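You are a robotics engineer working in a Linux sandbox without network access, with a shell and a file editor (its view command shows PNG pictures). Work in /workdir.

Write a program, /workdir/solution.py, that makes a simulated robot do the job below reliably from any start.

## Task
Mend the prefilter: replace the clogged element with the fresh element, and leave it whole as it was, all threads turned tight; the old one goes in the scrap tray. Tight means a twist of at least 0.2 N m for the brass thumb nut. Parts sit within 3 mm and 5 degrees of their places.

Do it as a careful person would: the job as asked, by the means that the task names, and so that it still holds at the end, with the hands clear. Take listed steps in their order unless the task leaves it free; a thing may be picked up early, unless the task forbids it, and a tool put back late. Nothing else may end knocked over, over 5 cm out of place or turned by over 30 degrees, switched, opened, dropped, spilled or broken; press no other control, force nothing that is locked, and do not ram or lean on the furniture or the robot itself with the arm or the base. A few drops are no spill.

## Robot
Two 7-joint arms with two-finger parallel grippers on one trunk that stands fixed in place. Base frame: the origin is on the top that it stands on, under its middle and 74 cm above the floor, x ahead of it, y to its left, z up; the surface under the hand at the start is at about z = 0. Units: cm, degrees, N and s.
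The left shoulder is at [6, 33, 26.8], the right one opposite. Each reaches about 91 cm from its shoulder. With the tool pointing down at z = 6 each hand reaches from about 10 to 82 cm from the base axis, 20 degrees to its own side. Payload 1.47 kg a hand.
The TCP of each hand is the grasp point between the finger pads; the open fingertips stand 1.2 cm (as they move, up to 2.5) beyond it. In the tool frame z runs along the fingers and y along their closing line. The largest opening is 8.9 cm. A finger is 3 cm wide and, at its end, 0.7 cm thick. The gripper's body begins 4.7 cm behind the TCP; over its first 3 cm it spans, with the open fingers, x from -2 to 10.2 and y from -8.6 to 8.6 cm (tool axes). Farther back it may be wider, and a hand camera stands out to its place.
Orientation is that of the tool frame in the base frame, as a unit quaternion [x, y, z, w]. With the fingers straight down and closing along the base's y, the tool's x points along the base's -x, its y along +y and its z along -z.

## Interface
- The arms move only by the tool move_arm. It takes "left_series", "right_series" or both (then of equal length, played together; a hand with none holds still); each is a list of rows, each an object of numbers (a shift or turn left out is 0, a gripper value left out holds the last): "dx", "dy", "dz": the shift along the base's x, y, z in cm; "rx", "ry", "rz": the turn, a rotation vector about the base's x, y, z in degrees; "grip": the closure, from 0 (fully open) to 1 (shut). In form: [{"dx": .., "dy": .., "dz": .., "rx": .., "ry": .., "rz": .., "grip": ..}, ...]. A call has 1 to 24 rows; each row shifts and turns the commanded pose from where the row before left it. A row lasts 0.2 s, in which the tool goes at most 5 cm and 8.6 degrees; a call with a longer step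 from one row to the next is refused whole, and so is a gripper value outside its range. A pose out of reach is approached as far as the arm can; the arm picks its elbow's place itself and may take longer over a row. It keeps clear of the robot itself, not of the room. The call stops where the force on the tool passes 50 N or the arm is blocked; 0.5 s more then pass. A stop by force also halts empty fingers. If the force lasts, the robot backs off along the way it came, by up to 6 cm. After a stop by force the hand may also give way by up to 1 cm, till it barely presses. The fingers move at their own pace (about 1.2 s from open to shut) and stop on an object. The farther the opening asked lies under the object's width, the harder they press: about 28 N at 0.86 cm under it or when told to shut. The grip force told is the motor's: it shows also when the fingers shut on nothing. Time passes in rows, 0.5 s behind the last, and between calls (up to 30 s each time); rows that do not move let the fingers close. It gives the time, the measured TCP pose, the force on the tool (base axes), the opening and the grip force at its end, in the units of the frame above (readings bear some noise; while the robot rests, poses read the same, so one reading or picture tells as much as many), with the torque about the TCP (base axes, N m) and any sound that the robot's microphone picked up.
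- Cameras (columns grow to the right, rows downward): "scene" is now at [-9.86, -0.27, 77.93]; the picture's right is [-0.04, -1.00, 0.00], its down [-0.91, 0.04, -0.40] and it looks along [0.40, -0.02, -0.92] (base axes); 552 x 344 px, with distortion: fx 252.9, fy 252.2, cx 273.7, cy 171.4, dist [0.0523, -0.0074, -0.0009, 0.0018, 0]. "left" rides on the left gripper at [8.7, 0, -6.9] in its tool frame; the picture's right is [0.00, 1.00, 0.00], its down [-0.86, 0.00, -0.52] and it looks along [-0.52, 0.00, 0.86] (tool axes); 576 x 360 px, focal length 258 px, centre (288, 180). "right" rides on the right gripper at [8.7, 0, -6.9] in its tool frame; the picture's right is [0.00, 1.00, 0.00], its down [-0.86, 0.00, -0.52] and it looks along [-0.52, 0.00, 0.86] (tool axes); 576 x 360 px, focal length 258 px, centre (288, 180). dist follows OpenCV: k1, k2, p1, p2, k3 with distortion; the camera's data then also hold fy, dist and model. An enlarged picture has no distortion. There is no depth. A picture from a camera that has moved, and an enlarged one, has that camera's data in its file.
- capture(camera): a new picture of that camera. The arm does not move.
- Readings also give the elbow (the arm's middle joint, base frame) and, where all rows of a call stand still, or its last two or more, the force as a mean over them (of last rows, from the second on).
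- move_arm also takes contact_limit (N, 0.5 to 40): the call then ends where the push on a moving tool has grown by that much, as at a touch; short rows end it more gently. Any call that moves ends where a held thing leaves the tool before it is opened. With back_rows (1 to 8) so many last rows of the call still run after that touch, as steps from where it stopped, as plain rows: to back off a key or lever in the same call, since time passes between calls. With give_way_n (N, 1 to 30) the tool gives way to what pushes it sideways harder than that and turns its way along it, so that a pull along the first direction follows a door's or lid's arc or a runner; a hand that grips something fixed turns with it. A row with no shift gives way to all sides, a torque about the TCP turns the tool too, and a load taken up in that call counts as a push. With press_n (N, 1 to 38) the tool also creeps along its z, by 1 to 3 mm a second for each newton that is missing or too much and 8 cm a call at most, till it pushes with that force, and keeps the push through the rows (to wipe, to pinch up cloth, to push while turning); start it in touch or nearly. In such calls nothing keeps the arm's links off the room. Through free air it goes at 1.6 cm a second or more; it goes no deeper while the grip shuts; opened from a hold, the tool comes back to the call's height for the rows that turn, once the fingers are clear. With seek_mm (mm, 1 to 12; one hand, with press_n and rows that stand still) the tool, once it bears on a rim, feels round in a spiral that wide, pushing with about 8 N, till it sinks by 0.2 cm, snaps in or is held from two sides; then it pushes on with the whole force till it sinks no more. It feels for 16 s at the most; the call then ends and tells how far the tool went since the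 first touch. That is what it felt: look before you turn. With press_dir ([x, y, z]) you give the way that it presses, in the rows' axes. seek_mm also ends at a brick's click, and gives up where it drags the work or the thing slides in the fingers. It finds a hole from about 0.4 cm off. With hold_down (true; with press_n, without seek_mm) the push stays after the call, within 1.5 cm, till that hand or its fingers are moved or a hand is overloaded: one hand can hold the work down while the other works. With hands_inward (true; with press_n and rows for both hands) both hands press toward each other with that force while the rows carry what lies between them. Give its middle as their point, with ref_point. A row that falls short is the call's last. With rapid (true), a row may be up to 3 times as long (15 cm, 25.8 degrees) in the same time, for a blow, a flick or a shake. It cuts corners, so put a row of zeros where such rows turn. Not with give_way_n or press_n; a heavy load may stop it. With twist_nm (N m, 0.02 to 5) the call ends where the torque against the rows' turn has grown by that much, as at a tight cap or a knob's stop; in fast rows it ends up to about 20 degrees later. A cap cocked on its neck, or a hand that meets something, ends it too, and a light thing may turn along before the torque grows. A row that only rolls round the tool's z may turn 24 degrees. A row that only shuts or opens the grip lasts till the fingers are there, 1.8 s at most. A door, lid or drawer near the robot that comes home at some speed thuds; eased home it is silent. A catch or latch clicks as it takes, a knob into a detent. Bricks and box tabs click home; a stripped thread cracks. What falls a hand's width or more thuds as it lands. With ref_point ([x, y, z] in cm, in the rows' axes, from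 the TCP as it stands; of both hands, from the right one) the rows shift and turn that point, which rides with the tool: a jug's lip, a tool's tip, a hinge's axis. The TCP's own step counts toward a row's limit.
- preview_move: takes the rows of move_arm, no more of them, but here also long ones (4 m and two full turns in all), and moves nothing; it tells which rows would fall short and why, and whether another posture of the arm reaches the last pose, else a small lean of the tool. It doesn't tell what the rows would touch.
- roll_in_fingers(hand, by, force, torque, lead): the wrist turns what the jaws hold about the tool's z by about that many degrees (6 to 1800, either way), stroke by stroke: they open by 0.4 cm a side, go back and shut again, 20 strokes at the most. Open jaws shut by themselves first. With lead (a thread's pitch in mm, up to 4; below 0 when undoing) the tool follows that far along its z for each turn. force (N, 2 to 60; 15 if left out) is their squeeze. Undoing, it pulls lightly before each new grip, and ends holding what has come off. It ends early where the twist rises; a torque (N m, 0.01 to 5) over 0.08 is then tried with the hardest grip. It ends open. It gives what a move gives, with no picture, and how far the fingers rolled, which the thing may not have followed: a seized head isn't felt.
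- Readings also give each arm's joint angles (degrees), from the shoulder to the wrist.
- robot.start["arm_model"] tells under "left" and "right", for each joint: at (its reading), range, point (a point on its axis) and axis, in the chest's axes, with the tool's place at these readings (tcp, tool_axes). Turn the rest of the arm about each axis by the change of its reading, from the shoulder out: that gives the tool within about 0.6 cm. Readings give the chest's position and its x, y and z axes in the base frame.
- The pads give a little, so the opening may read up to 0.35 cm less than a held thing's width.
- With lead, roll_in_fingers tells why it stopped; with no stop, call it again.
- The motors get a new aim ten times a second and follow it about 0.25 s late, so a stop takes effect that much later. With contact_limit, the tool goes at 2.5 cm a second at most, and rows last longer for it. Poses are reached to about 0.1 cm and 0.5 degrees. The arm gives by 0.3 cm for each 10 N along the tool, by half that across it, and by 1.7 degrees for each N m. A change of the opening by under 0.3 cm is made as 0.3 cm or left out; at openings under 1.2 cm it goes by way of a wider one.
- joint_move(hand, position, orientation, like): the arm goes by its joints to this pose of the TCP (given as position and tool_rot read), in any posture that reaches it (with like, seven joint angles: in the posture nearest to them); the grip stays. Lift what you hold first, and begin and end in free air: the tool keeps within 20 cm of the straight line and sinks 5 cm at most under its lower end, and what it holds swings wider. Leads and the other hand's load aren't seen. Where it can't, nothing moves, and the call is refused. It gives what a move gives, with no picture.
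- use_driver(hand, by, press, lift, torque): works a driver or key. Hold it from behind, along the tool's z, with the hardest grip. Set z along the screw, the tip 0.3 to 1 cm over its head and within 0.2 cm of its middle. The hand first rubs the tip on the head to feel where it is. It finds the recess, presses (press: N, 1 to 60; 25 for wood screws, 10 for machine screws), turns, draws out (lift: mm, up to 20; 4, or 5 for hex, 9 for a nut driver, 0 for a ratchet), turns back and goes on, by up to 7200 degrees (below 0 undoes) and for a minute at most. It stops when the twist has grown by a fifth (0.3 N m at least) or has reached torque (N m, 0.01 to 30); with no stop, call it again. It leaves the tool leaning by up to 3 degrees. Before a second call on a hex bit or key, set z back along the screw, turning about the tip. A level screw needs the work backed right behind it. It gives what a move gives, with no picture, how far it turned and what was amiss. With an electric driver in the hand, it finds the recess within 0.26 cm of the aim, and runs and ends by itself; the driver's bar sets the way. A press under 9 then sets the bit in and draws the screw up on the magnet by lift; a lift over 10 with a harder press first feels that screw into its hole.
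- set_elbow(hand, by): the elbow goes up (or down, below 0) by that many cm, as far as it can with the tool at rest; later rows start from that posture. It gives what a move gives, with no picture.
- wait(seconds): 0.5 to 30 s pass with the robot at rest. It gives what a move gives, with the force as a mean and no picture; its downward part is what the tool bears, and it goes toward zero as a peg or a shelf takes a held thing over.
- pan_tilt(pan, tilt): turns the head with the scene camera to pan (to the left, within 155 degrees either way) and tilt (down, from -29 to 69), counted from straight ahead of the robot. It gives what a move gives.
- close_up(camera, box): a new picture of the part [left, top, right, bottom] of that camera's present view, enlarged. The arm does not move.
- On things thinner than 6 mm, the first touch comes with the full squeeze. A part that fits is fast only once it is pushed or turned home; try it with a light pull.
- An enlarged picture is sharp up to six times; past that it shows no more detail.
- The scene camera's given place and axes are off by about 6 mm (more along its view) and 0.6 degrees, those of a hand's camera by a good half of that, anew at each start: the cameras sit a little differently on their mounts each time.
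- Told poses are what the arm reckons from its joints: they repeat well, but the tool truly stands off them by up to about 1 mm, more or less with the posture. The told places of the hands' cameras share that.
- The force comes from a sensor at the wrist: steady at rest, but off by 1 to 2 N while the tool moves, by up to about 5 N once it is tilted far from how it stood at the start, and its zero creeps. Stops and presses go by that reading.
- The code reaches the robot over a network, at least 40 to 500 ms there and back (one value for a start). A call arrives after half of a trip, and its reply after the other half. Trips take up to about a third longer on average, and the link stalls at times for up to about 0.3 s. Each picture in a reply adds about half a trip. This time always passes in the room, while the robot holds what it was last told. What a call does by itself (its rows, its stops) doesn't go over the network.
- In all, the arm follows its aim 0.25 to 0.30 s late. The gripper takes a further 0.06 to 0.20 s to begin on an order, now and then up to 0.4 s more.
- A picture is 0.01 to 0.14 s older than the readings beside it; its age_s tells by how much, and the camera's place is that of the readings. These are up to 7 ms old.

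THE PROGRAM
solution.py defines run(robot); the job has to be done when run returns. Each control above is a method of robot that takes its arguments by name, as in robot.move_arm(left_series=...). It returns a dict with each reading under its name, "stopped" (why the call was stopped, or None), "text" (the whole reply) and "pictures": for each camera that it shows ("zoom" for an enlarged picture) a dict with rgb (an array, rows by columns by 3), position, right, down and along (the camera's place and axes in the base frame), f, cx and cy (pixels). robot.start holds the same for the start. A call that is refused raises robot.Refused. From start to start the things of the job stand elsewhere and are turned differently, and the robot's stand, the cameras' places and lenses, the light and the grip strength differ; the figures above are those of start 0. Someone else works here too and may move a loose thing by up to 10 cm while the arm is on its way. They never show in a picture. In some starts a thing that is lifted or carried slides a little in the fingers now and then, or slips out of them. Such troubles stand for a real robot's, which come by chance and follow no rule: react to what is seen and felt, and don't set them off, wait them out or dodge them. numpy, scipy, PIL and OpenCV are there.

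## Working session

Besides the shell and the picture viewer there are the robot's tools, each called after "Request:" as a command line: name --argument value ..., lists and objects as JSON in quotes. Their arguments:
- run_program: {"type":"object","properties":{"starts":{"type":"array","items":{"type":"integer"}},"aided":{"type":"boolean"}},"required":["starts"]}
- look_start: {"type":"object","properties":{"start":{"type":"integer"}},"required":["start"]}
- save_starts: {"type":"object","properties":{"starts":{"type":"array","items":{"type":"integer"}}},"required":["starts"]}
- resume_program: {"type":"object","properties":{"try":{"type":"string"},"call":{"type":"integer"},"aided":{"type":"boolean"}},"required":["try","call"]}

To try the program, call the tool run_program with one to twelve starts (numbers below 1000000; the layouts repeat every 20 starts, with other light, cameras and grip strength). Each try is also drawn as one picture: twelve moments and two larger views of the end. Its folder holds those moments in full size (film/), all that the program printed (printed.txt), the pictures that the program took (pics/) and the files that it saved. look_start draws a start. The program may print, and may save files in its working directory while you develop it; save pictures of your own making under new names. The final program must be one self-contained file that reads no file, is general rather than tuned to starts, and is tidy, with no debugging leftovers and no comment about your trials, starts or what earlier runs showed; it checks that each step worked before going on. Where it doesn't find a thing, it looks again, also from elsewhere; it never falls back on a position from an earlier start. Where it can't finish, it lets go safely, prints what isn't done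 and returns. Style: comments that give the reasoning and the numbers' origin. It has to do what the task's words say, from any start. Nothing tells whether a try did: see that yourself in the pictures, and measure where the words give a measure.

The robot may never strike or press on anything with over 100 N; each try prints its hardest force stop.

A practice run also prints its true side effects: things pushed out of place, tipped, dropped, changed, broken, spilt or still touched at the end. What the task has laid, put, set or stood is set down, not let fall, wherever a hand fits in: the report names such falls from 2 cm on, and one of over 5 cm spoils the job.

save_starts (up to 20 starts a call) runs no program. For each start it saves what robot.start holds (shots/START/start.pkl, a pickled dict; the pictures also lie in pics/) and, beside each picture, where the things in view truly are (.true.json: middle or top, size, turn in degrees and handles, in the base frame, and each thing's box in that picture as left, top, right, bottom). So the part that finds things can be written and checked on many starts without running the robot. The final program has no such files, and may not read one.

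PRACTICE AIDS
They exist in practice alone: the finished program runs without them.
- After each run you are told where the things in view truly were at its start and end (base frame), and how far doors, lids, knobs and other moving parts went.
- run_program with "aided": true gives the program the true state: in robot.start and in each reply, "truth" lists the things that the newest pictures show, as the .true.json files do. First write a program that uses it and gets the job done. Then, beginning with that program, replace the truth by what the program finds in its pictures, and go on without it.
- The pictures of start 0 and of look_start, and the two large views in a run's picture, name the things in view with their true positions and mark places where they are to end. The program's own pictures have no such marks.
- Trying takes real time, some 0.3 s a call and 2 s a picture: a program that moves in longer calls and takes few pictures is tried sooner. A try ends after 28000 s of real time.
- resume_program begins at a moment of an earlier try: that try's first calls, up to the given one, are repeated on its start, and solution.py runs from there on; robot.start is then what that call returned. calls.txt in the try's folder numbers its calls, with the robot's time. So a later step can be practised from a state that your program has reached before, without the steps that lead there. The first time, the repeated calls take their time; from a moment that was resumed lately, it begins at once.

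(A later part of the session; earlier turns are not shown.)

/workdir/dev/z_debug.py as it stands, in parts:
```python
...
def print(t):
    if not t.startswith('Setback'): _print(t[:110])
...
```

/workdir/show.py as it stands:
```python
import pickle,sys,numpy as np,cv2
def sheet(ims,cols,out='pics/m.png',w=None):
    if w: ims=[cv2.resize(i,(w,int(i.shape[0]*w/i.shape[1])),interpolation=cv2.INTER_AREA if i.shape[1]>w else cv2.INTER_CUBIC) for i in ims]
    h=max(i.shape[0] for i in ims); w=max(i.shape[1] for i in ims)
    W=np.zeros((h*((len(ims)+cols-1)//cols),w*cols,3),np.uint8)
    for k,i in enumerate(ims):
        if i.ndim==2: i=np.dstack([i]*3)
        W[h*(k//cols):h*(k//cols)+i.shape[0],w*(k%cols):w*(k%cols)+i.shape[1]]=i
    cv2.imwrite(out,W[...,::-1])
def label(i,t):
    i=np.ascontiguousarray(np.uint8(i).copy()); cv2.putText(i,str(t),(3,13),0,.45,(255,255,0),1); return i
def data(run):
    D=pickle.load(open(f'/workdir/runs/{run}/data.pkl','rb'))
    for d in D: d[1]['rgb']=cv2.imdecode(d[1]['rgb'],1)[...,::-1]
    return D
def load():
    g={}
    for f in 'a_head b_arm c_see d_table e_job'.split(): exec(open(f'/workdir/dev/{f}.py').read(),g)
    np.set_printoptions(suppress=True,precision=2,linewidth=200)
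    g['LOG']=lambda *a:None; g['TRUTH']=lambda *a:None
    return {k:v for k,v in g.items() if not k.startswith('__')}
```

```bash
cd /workdir && grep -v "guesses\|go_over\|repose" runs/051_start216/log.txt | cut -c1-230 | head -110
```

```text
   3    8.6 DONE move the left arm away
   8   15.6 leaflet [56.90 5.40 -138.00]
  33   47.1 studs ([19.59 3.28] [26.35 10.05]) 0.02 10 [0.35 0.10 -0.25 -0.10 0.17 0.02] 9.57
  33   47.1 leaflet [57.10 4.90 -138.90]
  39   54.9 tray ([12.76 -6.61] 137.12)
  40   54.9 survey [22.97 6.66] 45.05 ([12.76 -6.61] 0.40 0.00 [6.50 5.00] 137.12) [32.60 2.60 2.50 0.00 0.00 0.00] [0.32 -0.68 0.00]
  40   54.9 DONE find the filter, the tray and the fresh element
  75  162.2 unscrewed 14 0.00 2.52
  78  167.6    ! move_arm heard: thud | stopped in row 9 (right hand): the held thing left the tool; the commanded pose is now the measured one
  78  167.6 TROUBLE it slipped out of the fingers
  86  177.0 examine first nut right -1.00 [27.25 -6.41 0.90 0.00 0.00 0.00] (TRUE (26.40 10.10 12.30) -135.00 0) ()
  98  190.9    ? preview right hand would fall short: row 4, 5, 6, 7, 8, 9 (row 4: the arm would meet the other arm; short by 4.6 cm and 23.0 degrees; another posture of the arm reaches the last pose)
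  99  190.9    ? preview right hand would fall short: row 8, 9, 10, 11, 12 (row 8: the arm would meet the other arm; short by 7.3 cm and 0.0 degrees; another posture of the arm reaches the last pose)
 100  190.9    ? preview right hand would fall short: row 2, 3, 4, 5, 6, 7, 8, 9, 10, 11, 12 (row 2: the arm would meet the other arm; short by 1.0 cm and 0.0 degrees; another posture of the arm reaches the last pose)
 101  190.9    ? preview right hand would fall short: row 7, 8, 9, 10, 11 (row 7: the arm would meet the other arm; short by 4.9 cm and 10.0 degrees; another posture of the arm reaches the last pose)
 102  190.9    ? preview right hand would fall short: row 4, 5, 6, 7, 8, 9, 10 (row 4: the arm would meet the other arm; short by 1.7 cm and 10.0 degrees; another posture of the arm reaches the last pose)
 108  202.0 examine first nut right -0.04 [3.40 24.85 1.25 270.00 90.00 0.00] (TRUE (3.70 24.50 1.30) 83.00 90) ((-0.06 90) (-0.10 90) (-0.12 50) (-0.15 164))
 162  281.1 TROUBLE the first nut is not in sight
 175  300.4 examine first nut right -1.00 [27.25 -6.41 0.90 0.00 0.00 0.00] (TRUE (26.40 10.10 12.30) -135.00 0) ()
 187  313.6    ? preview right hand would fall short: row 4, 5, 6, 7, 8, 9, 10, 11 (row 4: the arm would meet the other arm; short by 0.3 cm and 3.0 degrees; another posture of the arm reaches the last pose)
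 194  325.3 examine first nut right -0.00 [3.67 24.51 1.36 174.54 90.00 0.00] (TRUE (3.70 24.50 1.30) 83.00 90) ((-0.06 0) (-0.06 50) (-0.07 55))
 247  403.1 TROUBLE the first nut is not in sight
 260  421.7 examine first nut right -1.00 [27.25 -6.41 0.90 0.00 0.00 0.00] (TRUE (26.40 10.10 12.30) -135.00 0) ()
 272  435.0    ? preview right hand would fall short: row 4, 5, 6, 7, 8, 9, 10, 11 (row 4: the arm would meet the other arm; short by 0.6 cm and 5.0 degrees; another posture of the arm reaches the last pose)
 273  435.0    ? preview right hand would fall short: row 6, 7, 8, 9, 10, 11, 12, 13, 14 (row 6: the arm would meet the other arm; short by 0.0 cm and 21.0 degrees; another posture of the arm reaches the last pose)
 279  444.4 examine first nut right 0.00 [3.75 24.45 1.29 171.62 92.55 0.00] (TRUE (3.70 24.50 1.30) 83.00 90) ((-0.04 50) (-0.04 0) (-0.04 181))
 338  536.2   grips ((15.52 109 -25 0) (19.60 49 45 0) (19.83 -86 45 0) (19.88 109 -25 0))
 339  536.2    ? preview right hand would fall short: row 10 (row 10: the arm would meet the robot's body; short by 5.3 cm and 0.0 degrees; no clear posture reaches the last pose from here)
 340  536.2    ? preview right hand would fall short: row 7, 8, 9, 10, 11, 12, 13, 14, 15, 16 (row 7: the arm would meet the other arm; short by 4.9 cm and 0.0 degrees; no clear posture reaches the last pose from here)
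 341  536.2    ? preview right hand would fall short: row 13 (row 13: the arm would meet the robot's body; short by 5.0 cm and 0.0 degrees; no clear posture reaches the last pose from here)
 342  536.2    ? preview right hand would fall short: row 11 (row 11: the arm would meet the robot's body; short by 5.0 cm and 0.0 degrees; no clear posture reaches the last pose from here)
 343  536.2    ? preview right hand would fall short: row 7, 8, 9, 10, 11, 12, 13, 14, 15, 16, 17 (row 7: the arm would meet the other arm; short by 5.5 cm and 0.0 degrees; no clear posture reaches the last pose from here)
 344  536.2    ? preview right hand would fall short: row 14 (row 14: the arm would meet the robot's body; short by 5.0 cm and 0.0 degrees; no clear posture reaches the last pose from here)
 351  558.2    ! move_arm right hand out of reach, approached as far as the arm can: row 11 (row 11: the arm would meet the robot's body; short by 0.3 cm an
 352  559.9 grip first nut 0.00 [0.00 -0.30 0.10] False 0 [73.00 28.00 8.00 120.00 79.00 36.00 -131.00]
 352  559.9 TROUBLE the fingers missed the first nut
 366  582.5    ? preview right hand would fall short: row 4, 5, 6, 7, 8, 9, 10, 11 (row 4: the arm would meet the other arm; short by 1.8 cm and 14.0 degrees; another posture of the arm reaches the last pose)
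 367  582.5    ? preview right hand would fall short: row 11, 12, 13, 14 (row 11: the arm would meet the other arm; short by 8.3 cm and 0.0 degrees; another posture of the arm reaches the last pose)
 368  582.5    ? preview right hand would fall short: row 3, 4, 5, 6, 7, 8, 9, 10, 11, 12, 13, 14 (row 3: the arm would meet the other arm; short by 8.3 cm and 0.0 degrees; another posture of the arm reaches the last pose)
 374  593.0 examine first nut right 0.02 [3.65 24.55 1.29 174.54 90.00 0.00] (TRUE (3.70 24.50 1.30) 83.00 90) ((-0.03 47) (-0.04 0) (-0.05 53))
 443  705.2   grips ((14.95 112 -25 0) (19.42 97 -25 0) (19.44 112 -25 0) (20.12 -53 45 0))
 444  705.2    ? preview right hand would fall short: row 10 (row 10: the arm would meet the robot's body; short by 4.8 cm and 0.0 degrees; no clear posture reaches the last pose from here)
 445  705.2    ? preview right hand would fall short: row 7, 8, 9, 10, 11, 12, 13, 14, 15, 16 (row 7: the arm would meet the other arm; short by 4.7 cm and 0.0 degrees; no clear posture reaches the last pose from here)
 446  705.2    ? preview right hand would fall short: row 13 (row 13: the arm would meet the robot's body; short by 4.8 cm and 0.0 degrees; no clear posture reaches the last pose from here)
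 447  705.2    ? preview right hand would fall short: row 11 (row 11: the arm would meet the robot's body; short by 5.0 cm and 0.0 degrees; no clear posture reaches the last pose from here)
 448  705.2    ? preview right hand would fall short: row 7, 8, 9, 10, 11, 12, 13, 14, 15, 16, 17 (row 7: the arm would meet the other arm; short by 5.2 cm and 0.0 degrees; no clear posture reaches the last pose from here)
 449  705.2    ? preview right hand would fall short: row 14 (row 14: the arm would meet the robot's body; short by 4.8 cm and 0.0 degrees; no clear posture reaches the last pose from here)
 450  705.2    ? preview right hand would fall short: row 7, 8, 9, 10 (row 7: the arm would meet the other arm; short by 0.9 cm and 2.0 degrees; no clear posture reaches the last pose from here)
 451  705.2    ? preview right hand would fall short: row 7, 8, 9, 10, 11, 12, 13, 14, 15, 16 (row 7: the arm would meet the other arm; short by 6.0 cm and 0.0 degrees; no clear posture reaches the last pose from here)
 452  705.2    ? preview right hand would fall short: row 10, 11, 12, 13 (row 10: the arm would meet the other arm; short by 4.5 cm and 18.0 degrees; no clear posture reaches the last pose from here)
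 453  705.2    ? preview right hand would fall short: row 10, 11 (row 10: the arm would meet the robot's body; short by 2.3 cm and 0.0 degrees; no clear posture reaches the last pose from here)
 454  705.2    ? preview right hand would fall short: row 7, 8, 9, 10, 11, 12, 13, 14, 15, 16, 17 (row 7: the arm would meet the other arm; short by 7.3 cm and 0.0 degrees; no clear posture reaches the last pose from here)
 455  705.2    ? preview right hand would fall short: row 13, 14 (row 13: the arm would meet the robot's body; short by 2.0 cm and 0.0 degrees; no clear posture reaches the last pose from here)
 456  705.2    ? preview right hand would fall short: row 9, 10 (row 9: the arm would meet the robot's body; short by 3.1 cm and 0.0 degrees; no clear posture reaches the last pose from here)
 457  705.2    ? preview right hand would fall short: row 7, 8, 9, 10, 11, 12, 13, 14, 15, 16 (row 7: the arm would meet the other arm; short by 4.4 cm and 0.0 degrees; no clear posture reaches the last pose from here)
 458  705.2    ? preview right hand would fall short: row 10, 11, 12, 13 (row 10: the arm would meet the other arm; short by 1.1 cm and 5.0 degrees; no clear posture reaches the last pose from here)
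 459  705.2    ? preview right hand would fall short: row 10, 11 (row 10: the arm would meet the robot's body; short by 1.4 cm and 0.0 degrees; no clear posture reaches the last pose from here)
 460  705.2    ? preview right hand would fall short: row 7, 8, 9, 10, 11, 12, 13, 14, 15, 16, 17 (row 7: the arm would meet the other arm; short by 5.2 cm and 0.0 degrees; no clear posture reaches the last pose from here)
 461  705.2    ? preview right hand would fall short: row 13, 14 (row 13: the arm would meet the robot's body; short by 1.5 cm and 0.0 degrees; no clear posture reaches the last pose from here)
 466  715.3 TROUBLE it found no way there; nothing moved
 476  728.9    ? preview right hand would fall short: row 4, 5, 6, 7, 8, 9, 10, 11 (row 4: the arm would meet the other arm; short by 0.5 cm and 4.0 degrees; another posture of the arm reaches the last pose)
 483  740.7 examine first nut right 0.19 [3.68 24.47 1.29 174.54 90.00 0.00] (TRUE (3.70 24.50 1.30) 83.00 90) ((0.12 50) (0.12 53) (0.10 178) (0.09 50) (0.08 156) (0.06 90) (0.06 50))
 484  740.7    ? preview right hand would fall short: row 4, 5, 6, 7, 8 (row 4: the arm would meet the other arm; short by 3.0 cm and 19.0 degrees; no clear posture reaches the last pose from here)
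 485  740.7    ? preview right hand would fall short: row 6, 7, 8, 9, 10 (row 6: the arm would meet the other arm; short by 0.7 cm and 0.0 degrees; no clear posture reaches the last pose from here)
 486  740.7    ? preview right hand would fall short: row 3, 4, 5, 6, 7, 8, 9, 10 (row 3: the arm would meet the other arm; short by 5.6 cm and 0.0 degrees; no clear posture reaches the last pose from here)
 487  740.7    ? preview right hand would fall short: row 10, 11, 12, 13, 14 (row 10: the arm would meet the other arm; short by 3.7 cm and 7.0 degrees; no clear posture reaches the last pose from here)
 488  740.7    ? preview right hand would fall short: row 4, 5, 6, 7, 8, 9, 10, 11 (row 4: the arm would meet the other arm; short by 0.3 cm and 4.0 degrees; no clear posture reaches the last pose from here)
 489  740.7    ? preview right hand would fall short: row 8, 9, 10, 11, 12, 13 (row 8: the arm would meet the other arm; short by 0.0 cm and 19.0 degrees; no clear posture reaches the last pose from here)
 490  740.7    ? preview right hand would fall short: row 3, 4, 5, 6, 7, 8, 9, 10, 11, 12, 13 (row 3: the arm would meet the other arm; short by 5.6 cm and 0.0 degrees; no clear posture reaches the last pose from here)
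 491  740.7    ? preview right hand would fall short: row 11, 12, 13, 14 (row 11: the arm would meet the other arm; short by 6.5 cm and 7.0 degrees; no clear posture reaches the last pose from here)
 492  740.7    ? preview right hand would fall short: row 3, 4, 5, 6 (row 3: the arm would meet the other arm; short by 4.7 cm and 13.0 degrees; no clear posture reaches the last pose from here)
 493  740.7    ? preview right hand would fall short: row 5, 6, 7, 8 (row 5: the arm would meet the other arm; short by 5.3 cm and 0.0 degrees; no clear posture reaches the last pose from here)
 494  740.7    ? preview right hand would fall short: row 3, 4, 5, 6, 7, 8 (row 3: the arm would meet the other arm; short by 5.6 cm and 0.0 degrees; no clear posture reaches the last pose from here)
 495  740.7    ? preview right hand would fall short: row 11, 12, 13, 14, 15 (row 11: the arm would meet the other arm; short by 6.3 cm and 22.0 degrees; no clear posture reaches the last pose from here)
 496  740.7    ? preview right hand would fall short: row 6, 7, 8, 9, 10, 11, 12, 13 (row 6: the arm would meet the other arm; short by 0.8 cm and 15.0 degrees; no clear posture reaches the last pose from here)
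 497  740.7    ? preview right hand would fall short: row 3, 4, 5, 6, 7, 8, 9, 10, 11, 12, 13, 14, 15 (row 3: the arm would meet the other arm; short by 5.6 cm and 0.0 degrees; no clear posture reaches the last pose from here
 498  740.7    ? preview right hand would fall short: row 11, 12, 13, 14 (row 11: the arm would meet the other arm; short by 6.8 cm and 17.0 degrees; no clear posture reaches the last pose from here)
 499  740.7    ? preview right hand would fall short: row 4, 5, 6, 7, 8, 9 (row 4: the arm would meet the other arm; short by 2.1 cm and 22.0 degrees; no clear posture reaches the last pose from here)
 500  740.7    ? preview right hand would fall short: row 7, 8, 9, 10, 11 (row 7: the arm would meet the other arm; short by 3.4 cm and 0.0 degrees; no clear posture reaches the last pose from here)
 501  740.7    ? preview right hand would fall short: row 3, 4, 5, 6, 7, 8, 9, 10, 11 (row 3: the arm would meet the other arm; short by 5.6 cm and 0.0 degrees; no clear posture reaches the last pose from here)
 502  740.7    ? preview right hand would fall short: row 10, 11, 12, 13, 14 (row 10: the arm would meet the other arm; short by 0.8 cm and 0.0 degrees; no clear posture reaches the last pose from here)
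 502  740.7 TROUBLE the place is out of reach
 514  764.2    ? preview right hand would fall short: row 5, 6, 7, 8, 9, 10, 11, 12 (row 5: the arm would meet the other arm; short by 1.4 cm and 14.0 degrees; another posture of the arm reaches the last pose)
 520  774.3 examine first nut right 0.26 [3.66 24.46 1.29 173.01 90.00 0.00] (TRUE (3.70 24.50 1.30) 83.00 90) ((0.26 90) (0.17 90) (0.17 0) (0.16 61) (0.16 39) (0.15 45) (0.12 53))
 521  774.3    ? preview right hand would fall short: row 4, 5, 6, 7, 8 (row 4: the arm would meet the other arm; short by 3.1 cm and 22.0 degrees; no clear posture reaches the last pose from here)
 522  774.3    ? preview right hand would fall short: row 6, 7, 8, 9, 10 (row 6: the arm would meet the other arm; short by 0.6 cm and 0.0 degrees; no clear posture reaches the last pose from here)
 523  774.3    ? preview right hand would fall short: row 3, 4, 5, 6, 7, 8, 9, 10 (row 3: the arm would meet the other arm; short by 5.4 cm and 0.0 degrees; no clear posture reaches the last pose from here)
 524  774.3    ? preview right hand would fall short: row 10, 11, 12, 13, 14 (row 10: the arm would meet the other arm; short by 3.8 cm and 7.0 degrees; no clear posture reaches the last pose from here)
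 525  774.3    ? preview right hand would fall short: row 4, 5, 6, 7, 8, 9, 10, 11 (row 4: the arm would meet the other arm; short by 0.6 cm and 9.0 degrees; no clear posture reaches the last pose from here)
 526  774.3    ? preview right hand would fall short: row 9, 10, 11, 12, 13 (row 9: the arm would meet the other arm; short by 5.5 cm and 0.0 degrees; no clear posture reaches the last pose from here)
 527  774.3    ? preview right hand would fall short: row 3, 4, 5, 6, 7, 8, 9, 10, 11, 12, 13 (row 3: the arm would meet the other arm; short by 5.4 cm and 0.0 degrees; no clear posture reaches the last pose from here)
 528  774.3    ? preview right hand would fall short: row 11, 12, 13, 14 (row 11: the arm would meet the other arm; short by 7.6 cm and 8.0 degrees; no clear posture reaches the last pose from here)
 529  774.3    ? preview right hand would fall short: row 3, 4, 5, 6 (row 3: the arm would meet the other arm; short by 4.4 cm and 14.0 degrees; no clear posture reaches the last pose from here)
 530  774.3    ? preview right hand would fall short: row 5, 6, 7, 8 (row 5: the arm would meet the other arm; short by 5.7 cm and 0.0 degrees; no clear posture reaches the last pose from here)
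 531  774.3    ? preview right hand would fall short: row 3, 4, 5, 6, 7, 8 (row 3: the arm would meet the other arm; short by 5.4 cm and 0.0 degrees; no clear posture reaches the last pose from here)
 532  774.3    ? preview right hand would fall short: row 11, 12, 13, 14, 15 (row 11: the arm would meet the other arm; short by 6.3 cm and 22.0 degrees; no clear posture reaches the last pose from here)
 533  774.3    ? preview right hand would fall short: row 6, 7, 8, 9, 10, 11, 12, 13 (row 6: the arm would meet the other arm; short by 0.7 cm and 13.0 degrees; no clear posture reaches the last pose from here)
 534  774.3    ? preview right hand would fall short: row 3, 4, 5, 6, 7, 8, 9, 10, 11, 12, 13, 14, 15 (row 3: the arm would meet the other arm; short by 5.4 cm and 0.0 degrees; no clear posture reaches the last pose from here
 535  774.3    ? preview right hand would fall short: row 11, 12, 13, 14 (row 11: the arm would meet the other arm; short by 7.6 cm and 19.0 degrees; no clear posture reaches the last pose from here)
 536  774.3    ? preview right hand would fall short: row 4, 5, 6, 7, 8, 9, 10 (row 4: the arm would meet the other arm; short by 1.1 cm and 12.0 degrees; no clear posture reaches the last pose from here)
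 537  774.3    ? preview right hand would fall short: row 8, 9, 10, 11, 12 (row 8: the arm would meet the other arm; short by 3.2 cm and 0.0 degrees; no clear posture reaches the last pose from here)
 538  774.3    ? preview right hand would fall short: row 3, 4, 5, 6, 7, 8, 9, 10, 11, 12 (row 3: the arm would meet the other arm; short by 5.4 cm and 0.0 degrees; no clear posture reaches the last pose from here)
 539  774.3    ? preview right hand would fall short: row 10, 11, 12, 13, 14 (row 10: the arm would meet the other arm; short by 0.9 cm and 0.0 degrees; no clear posture reaches the last pose from here)
 539  774.3 TROUBLE the place is out of reach
 550  795.7    ? preview right hand would fall short: row 5, 6, 7, 8, 9, 10, 11 (row 5: the arm would meet the other arm; short by 3.1 cm and 27.0 degrees; another posture of the arm reaches the last pose)
 551  795.7    ? preview right hand would fall short: row 11, 12, 13, 14 (row 11: the arm would meet the other arm; short by 6.6 cm and 0.0 degrees; another posture of the arm reaches the last pose)
 552  795.7    ? preview right hand would fall short: row 3, 4, 5, 6, 7, 8, 9, 10, 11, 12, 13, 14 (row 3: the arm would meet the other arm; short by 6.4 cm and 0.0 degrees; another posture of the arm reaches the last pose)
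 553  795.7    ? preview right hand would fall short: row 9, 10, 11, 12 (row 9: the arm would meet the other arm; short by 4.1 cm and 13.0 degrees; another posture of the arm reaches the last pose)
 554  795.7    ? preview right hand would fall short: row 5, 6, 7, 8, 9, 10, 11 (row 5: the arm would meet the other arm; short by 2.3 cm and 17.0 degrees; another posture of the arm reaches the last pose)
 561  807.8 examine first nut right 0.29 [3.73 24.46 1.29 169.44 90.00 0.00] (TRUE (3.70 24.50 1.30) 83.00 90) ((0.29 90) (0.21 90) (0.19 0) (0.19 53) (0.17 50) (0.15 50) (0.15 50))
```

View /workdir/runs/051_start216/film.png

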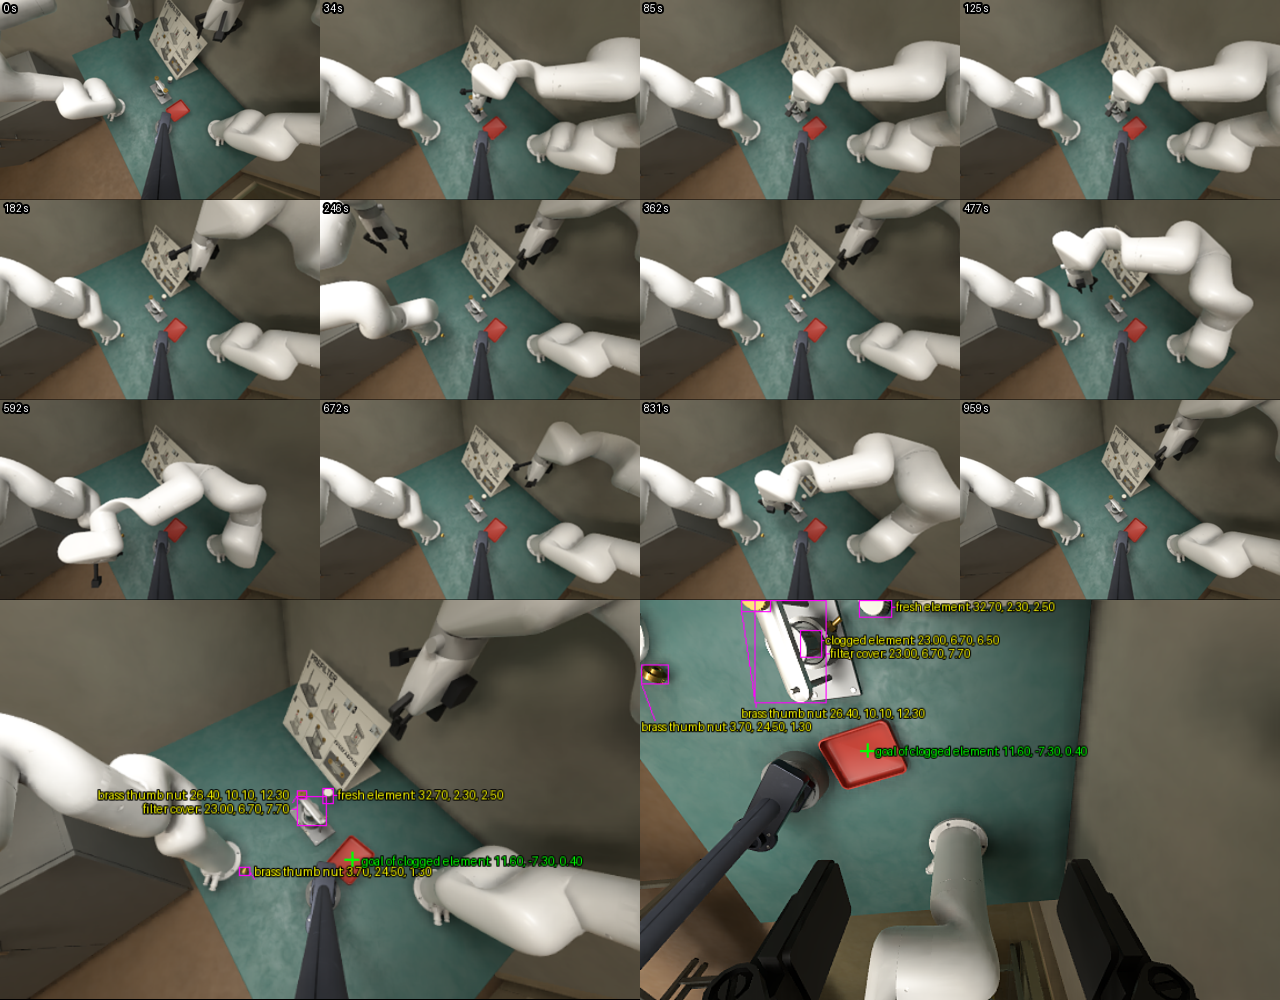

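```bash
cd /workdir && awk '$1>=336 && $1<=354' runs/051_start216/log.txt | grep -v "? preview" | cut -c1-330; awk '$1>=456 && $1<=467' runs/051_start216/log.txt | grep -v "? preview" | cut -c1-330;  sed -n 344,354p runs/051_start216/calls.txt; cat t11.py; awk '$1>=380 && $1<=404' runs/051_start223/log.txt | grep -v "? preview\|guesses" | cut -c1-260
```

```text
 337  534.2 repose ([11.00 82.00 32.00] 85.00 0.00) [-84.00 3.00 -0.00 99.00 -0.00 79.00 1.00] [-75.00 3.00 -10.00 99.00 0.00 79.00 0.00] [7.00 40.00 56.00]
 338  536.2 repose ([-22.00 78.00 32.00] 122.00 0.00) [-122.00 10.00 -0.00 89.00 -0.00 80.00 0.00] [-118.00 10.00 -4.00 90.00 1.00 81.00 -0.00] [1.00 42.00 55.00]
 338  536.2   grips ((15.52 109 -25 0) (19.60 49 45 0) (19.83 -86 45 0) (19.88 109 -25 0))
 345  536.2 go_over 1 ([4.74 23.44 2.99] 141.62 45) z 30.00 2
 348  544.3 repose ([7.78 21.03 30.00] 141.62 45) [74.00 -1.00 0.00 117.00 52.00 56.00 -95.00] [66.00 -1.00 8.00 117.00 52.00 56.00 -95.00] [7.00 -28.00 56.00]
 351  558.2    ! move_arm right hand out of reach, approached as far as the arm can: row 11 (row 11: the arm would meet the robot's body; short by 0.3 cm an
 352  559.9 grip first nut 0.00 [0.00 -0.30 0.10] False 0 [73.00 28.00 8.00 120.00 79.00 36.00 -131.00]
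 352  559.9 TROUBLE the fingers missed the first nut
 462  705.2 go_over 3 ([1.98 23.50 2.99] 39.54 45) z 30.00 2
 466  715.3 TROUBLE it found no way there; nothing moved
344 537.6 s preview_move
345 537.8 s preview_move
346 540.7 s move_arm
347 542.2 s move_arm
348 544.3 s joint_move
349 554.2 s move_arm
350 555.3 s move_arm
351 558.2 s move_arm
352 559.9 s move_arm
353 561.6 s move_arm
354 565.3 s move_arm
from show import *
import sys
D=data(sys.argv[1]); a,b=int(sys.argv[2]),int(sys.argv[3])
ims=[label(d[1]['rgb'],d[0]) for d in D if a<=d[0]<=b]
print(len(ims)); sheet(ims[:int(sys.argv[4]) if len(sys.argv)>4 else 12],3,w=576)
 380  720.1 examine first nut right 0.24 [29.30 24.88 1.29 339.54 90.00 0.00] (TRUE (29.20 24.90 1.30) 68.00 90) ((0.24 90) (0.18 47) (0.15 50) (0.14 0) (0.14 39) (0.12 31) (0.11 196))
 380  720.1   grips ((0.90 -89 -33 90) (2.60 1 0 0) (2.63 -14 0 0) (2.63 16 0 0))
 383  720.1 go_over 0 ([30.71 24.35 3.07] -20.46 -33) z 17.62 3
 386  728.3    ! elbow low (20.82 -7.89 33.00) (58.10 68.00 7.20 18.40 5.10 111.80 34.20)
 391  742.9 grip first nut 2.55 [0.70 1.00 0.20] False 90 [48.00 51.00 12.00 79.00 26.00 61.00 62.00]
 393  745.4 go_over 0 ([42.84 20.15 2.42] -21.25 57) z 30.00 2
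 396  752.4 repose ([42.84 20.15 30.00] -21.25 57) [73.00 34.00 -0.00 73.00 -57.00 84.00 107.00] [74.00 34.00 -1.00 73.00 -57.00 84.00 106.00] [12.00 -13.00 48.00]
 398  767.0    ! elbow low (13.89 -6.90 38.69) (73.70 56.40 -3.00 78.10 -61.10 68.10 129.60)
 398  767.0 put_down first nut right [44.50 19.50 0.92] 0.27 -76.53 57 [74.00 56.00 -3.00 78.00 -61.00 68.00 130.00] 1.70
 399  768.2    ! elbow low (13.89 -6.90 38.69) (73.60 56.20 -3.00 78.40 -61.20 68.00 129.70)
 400  771.1    ! elbow low (11.98 -6.99 39.91) (77.30 53.60 -1.40 77.70 -58.80 73.30 128.80)
 401  773.9    ! move_arm right hand out of reach, approached as far as the arm can: row 4 (row 4: the arm would meet the other arm; short by 1.6 cm and 0.0
 402  774.7    ! move_arm right hand out of reach, approached as far as the arm can: row 1 (row 1: the arm would meet the other arm; short by 2.8 cm and 0.0
 403  776.7 repose ([36.63 18.59 30.00] -21.25 0.00) [59.00 26.00 -0.00 71.00 0.00 83.00 81.00] [58.00 26.00 2.00 71.00 -1.00 83.00 81.00] [15.00 -18.00 51.00]
 404  776.7 go_over 0 ([47.56 16.93 17.30] -40.00 0.00) z 17.30 2
```

```bash
cd /workdir && python3 - <<'E'
from show import *
D=data('051_start216')
ims=[label(d[1]['rgb'],d[0]) for d in D if 100<=d[0]<=108 or 188<=d[0]<=194 or 476<=d[0]<=483]
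sheet(ims,2,w=640)
E
awk '($1>=96 && $1<=108) || ($1>=476 && $1<=483)' runs/051_start216/log.txt | grep -v "? preview" | cut -c1-260; ls shots | tr '\n' ' '
```

```text
 103  190.9 go_over 1 ([-9.57 19.33 17.30] 167.00 0.00) z 17.30 3
 108  202.0   guesses first nut [3.93 24.43] 2.31 ((-0.18 [3.70 24.90 1.30 240.00 90.00]) (-0.21 [3.40 24.70 1.10 285.00 50.00]) (-0.22 [3.50 24.50 1.50 150.00 140.00]))
 108  202.0   guesses first nut [3.93 24.43] 2.31 ((0.14 [3.40 24.90 1.30 270.00 90.00]) (0.05 [3.70 24.50 1.30 180.00 90.00]) (0.02 [3.60 24.70 1.10 195.00 50.00]))
 108  202.0 examine first nut right -0.04 [3.40 24.85 1.25 270.00 90.00 0.00] (TRUE (3.70 24.50 1.30) 83.00 90) ((-0.06 90) (-0.10 90) (-0.12 50) (-0.15 164))
 477  728.9 go_over 0 ([-7.94 21.44 17.30] 195.00 0.00) z 17.30 3
 483  740.7   guesses first nut [3.65 24.55] 2.31 ((0.10 [3.40 24.00 1.10 75.00 50.00]) (0.09 [3.50 24.60 1.10 270.00 50.00]) (0.09 [3.60 24.30 1.50 150.00 140.00]))
 483  740.7   guesses first nut [3.65 24.55] 2.31 ((0.24 [3.70 24.50 1.30 180.00 90.00]) (0.24 [3.60 24.50 1.10 195.00 50.00]) (0.19 [3.40 24.70 1.10 240.00 50.00]))
 483  740.7 examine first nut right 0.19 [3.68 24.47 1.29 174.54 90.00 0.00] (TRUE (3.70 24.50 1.30) 83.00 90) ((0.12 50) (0.12 53) (0.10 178) (0.09 50) (0.08 156) (0.06 90) (0.06 50))
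0 1 10 109 11 12 13 14 15 16 17 18 19 2 3 4 5 6 7 8 9 
```

View /workdir/pics/m.png

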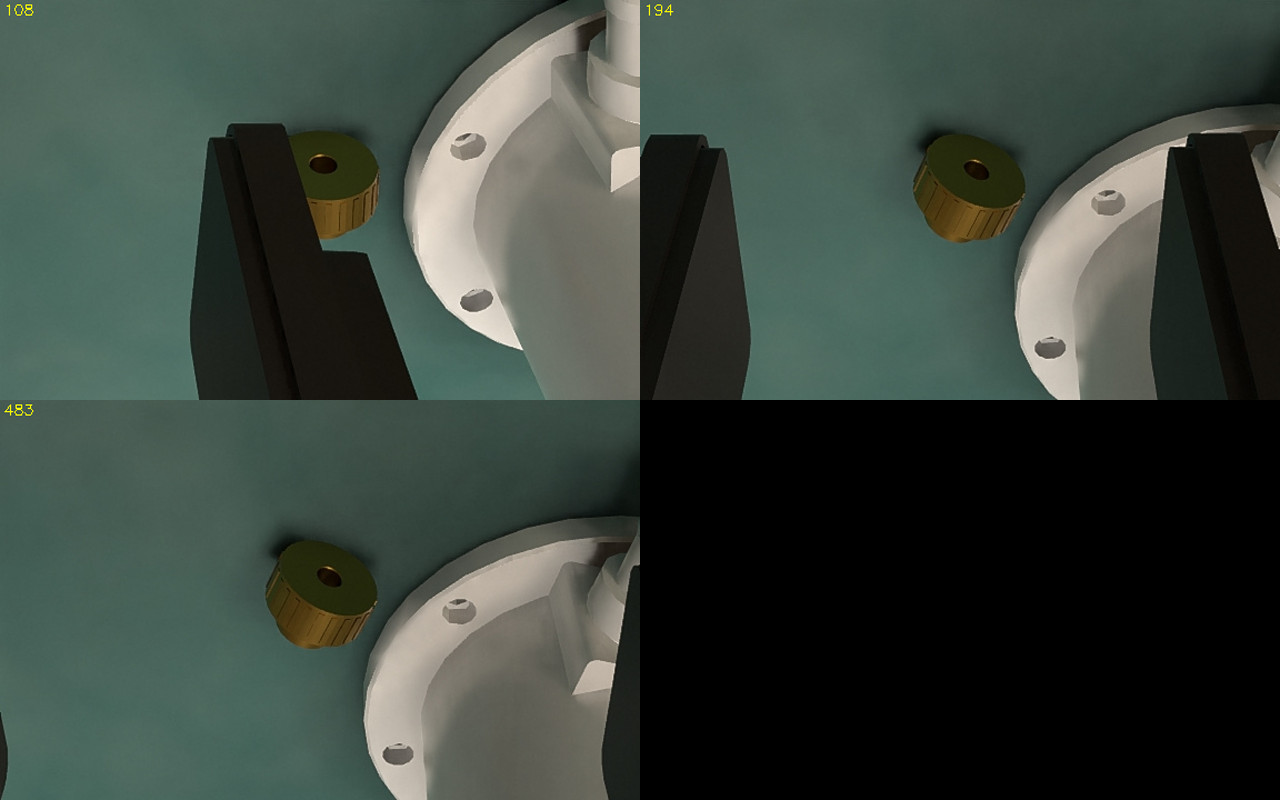

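```bash
cd /workdir && python3 - <<'E'
from show import *
D=data('051_start216')
S=[d for d in D if 87<=d[0]<=100 or 176<=d[0]<=188 or 470<=d[0]<=476]
for d in S: print(d[0], np.round(d[1]['position'],1))
sheet([label(d[1]['rgb'],d[0]) for d in S],3,w=480)
E
awk '($1>=87 && $1<=98) || ($1>=470 && $1<=476)' runs/051_start216/log.txt | grep -v "? preview" | cut -c1-200
```

```text
92 [-9.   0.2 78.4]
93 [-9.   0.2 78.4]
97 [25.8 18.9 24.4]
181 [-9.   0.2 78.4]
182 [-9.   0.2 78.4]
186 [24.  14.1 24.6]
475 [23.9 14.5 24.6]
  91  184.9 repose ([30.00 -14.00 42.00] 38.37 0.00) [38.00 -30.00 0.00 113.00 0.00 97.00 0.00] [37.00 -30.00 1.00 113.00 0.00 97.00 -0.00] [-2.00 -39.00 55.00]
  93  184.9   guesses first nut [3.83 24.63] 5.00 ((0.12 [3.90 24.40 1.30 165.00 90.00]) (0.03 [3.60 24.60 1.50 270.00 140.00]) (0.02 [3.60 24.40 0.90 0.00 0.00]))
  94  184.9 go_over 0 ([16.81 17.95 17.30] 7.00 0.00) z 17.30 2
 471  723.4 repose ([30.00 -14.00 42.00] 38.37 0.00) [38.00 -30.00 0.00 113.00 0.00 97.00 0.00] [37.00 -30.00 1.00 113.00 0.00 97.00 -1.00] [-2.00 -39.00 55.00]
 472  723.4 go_over 0 ([14.90 15.53 17.30] -5.00 0.00) z 17.30 2
```

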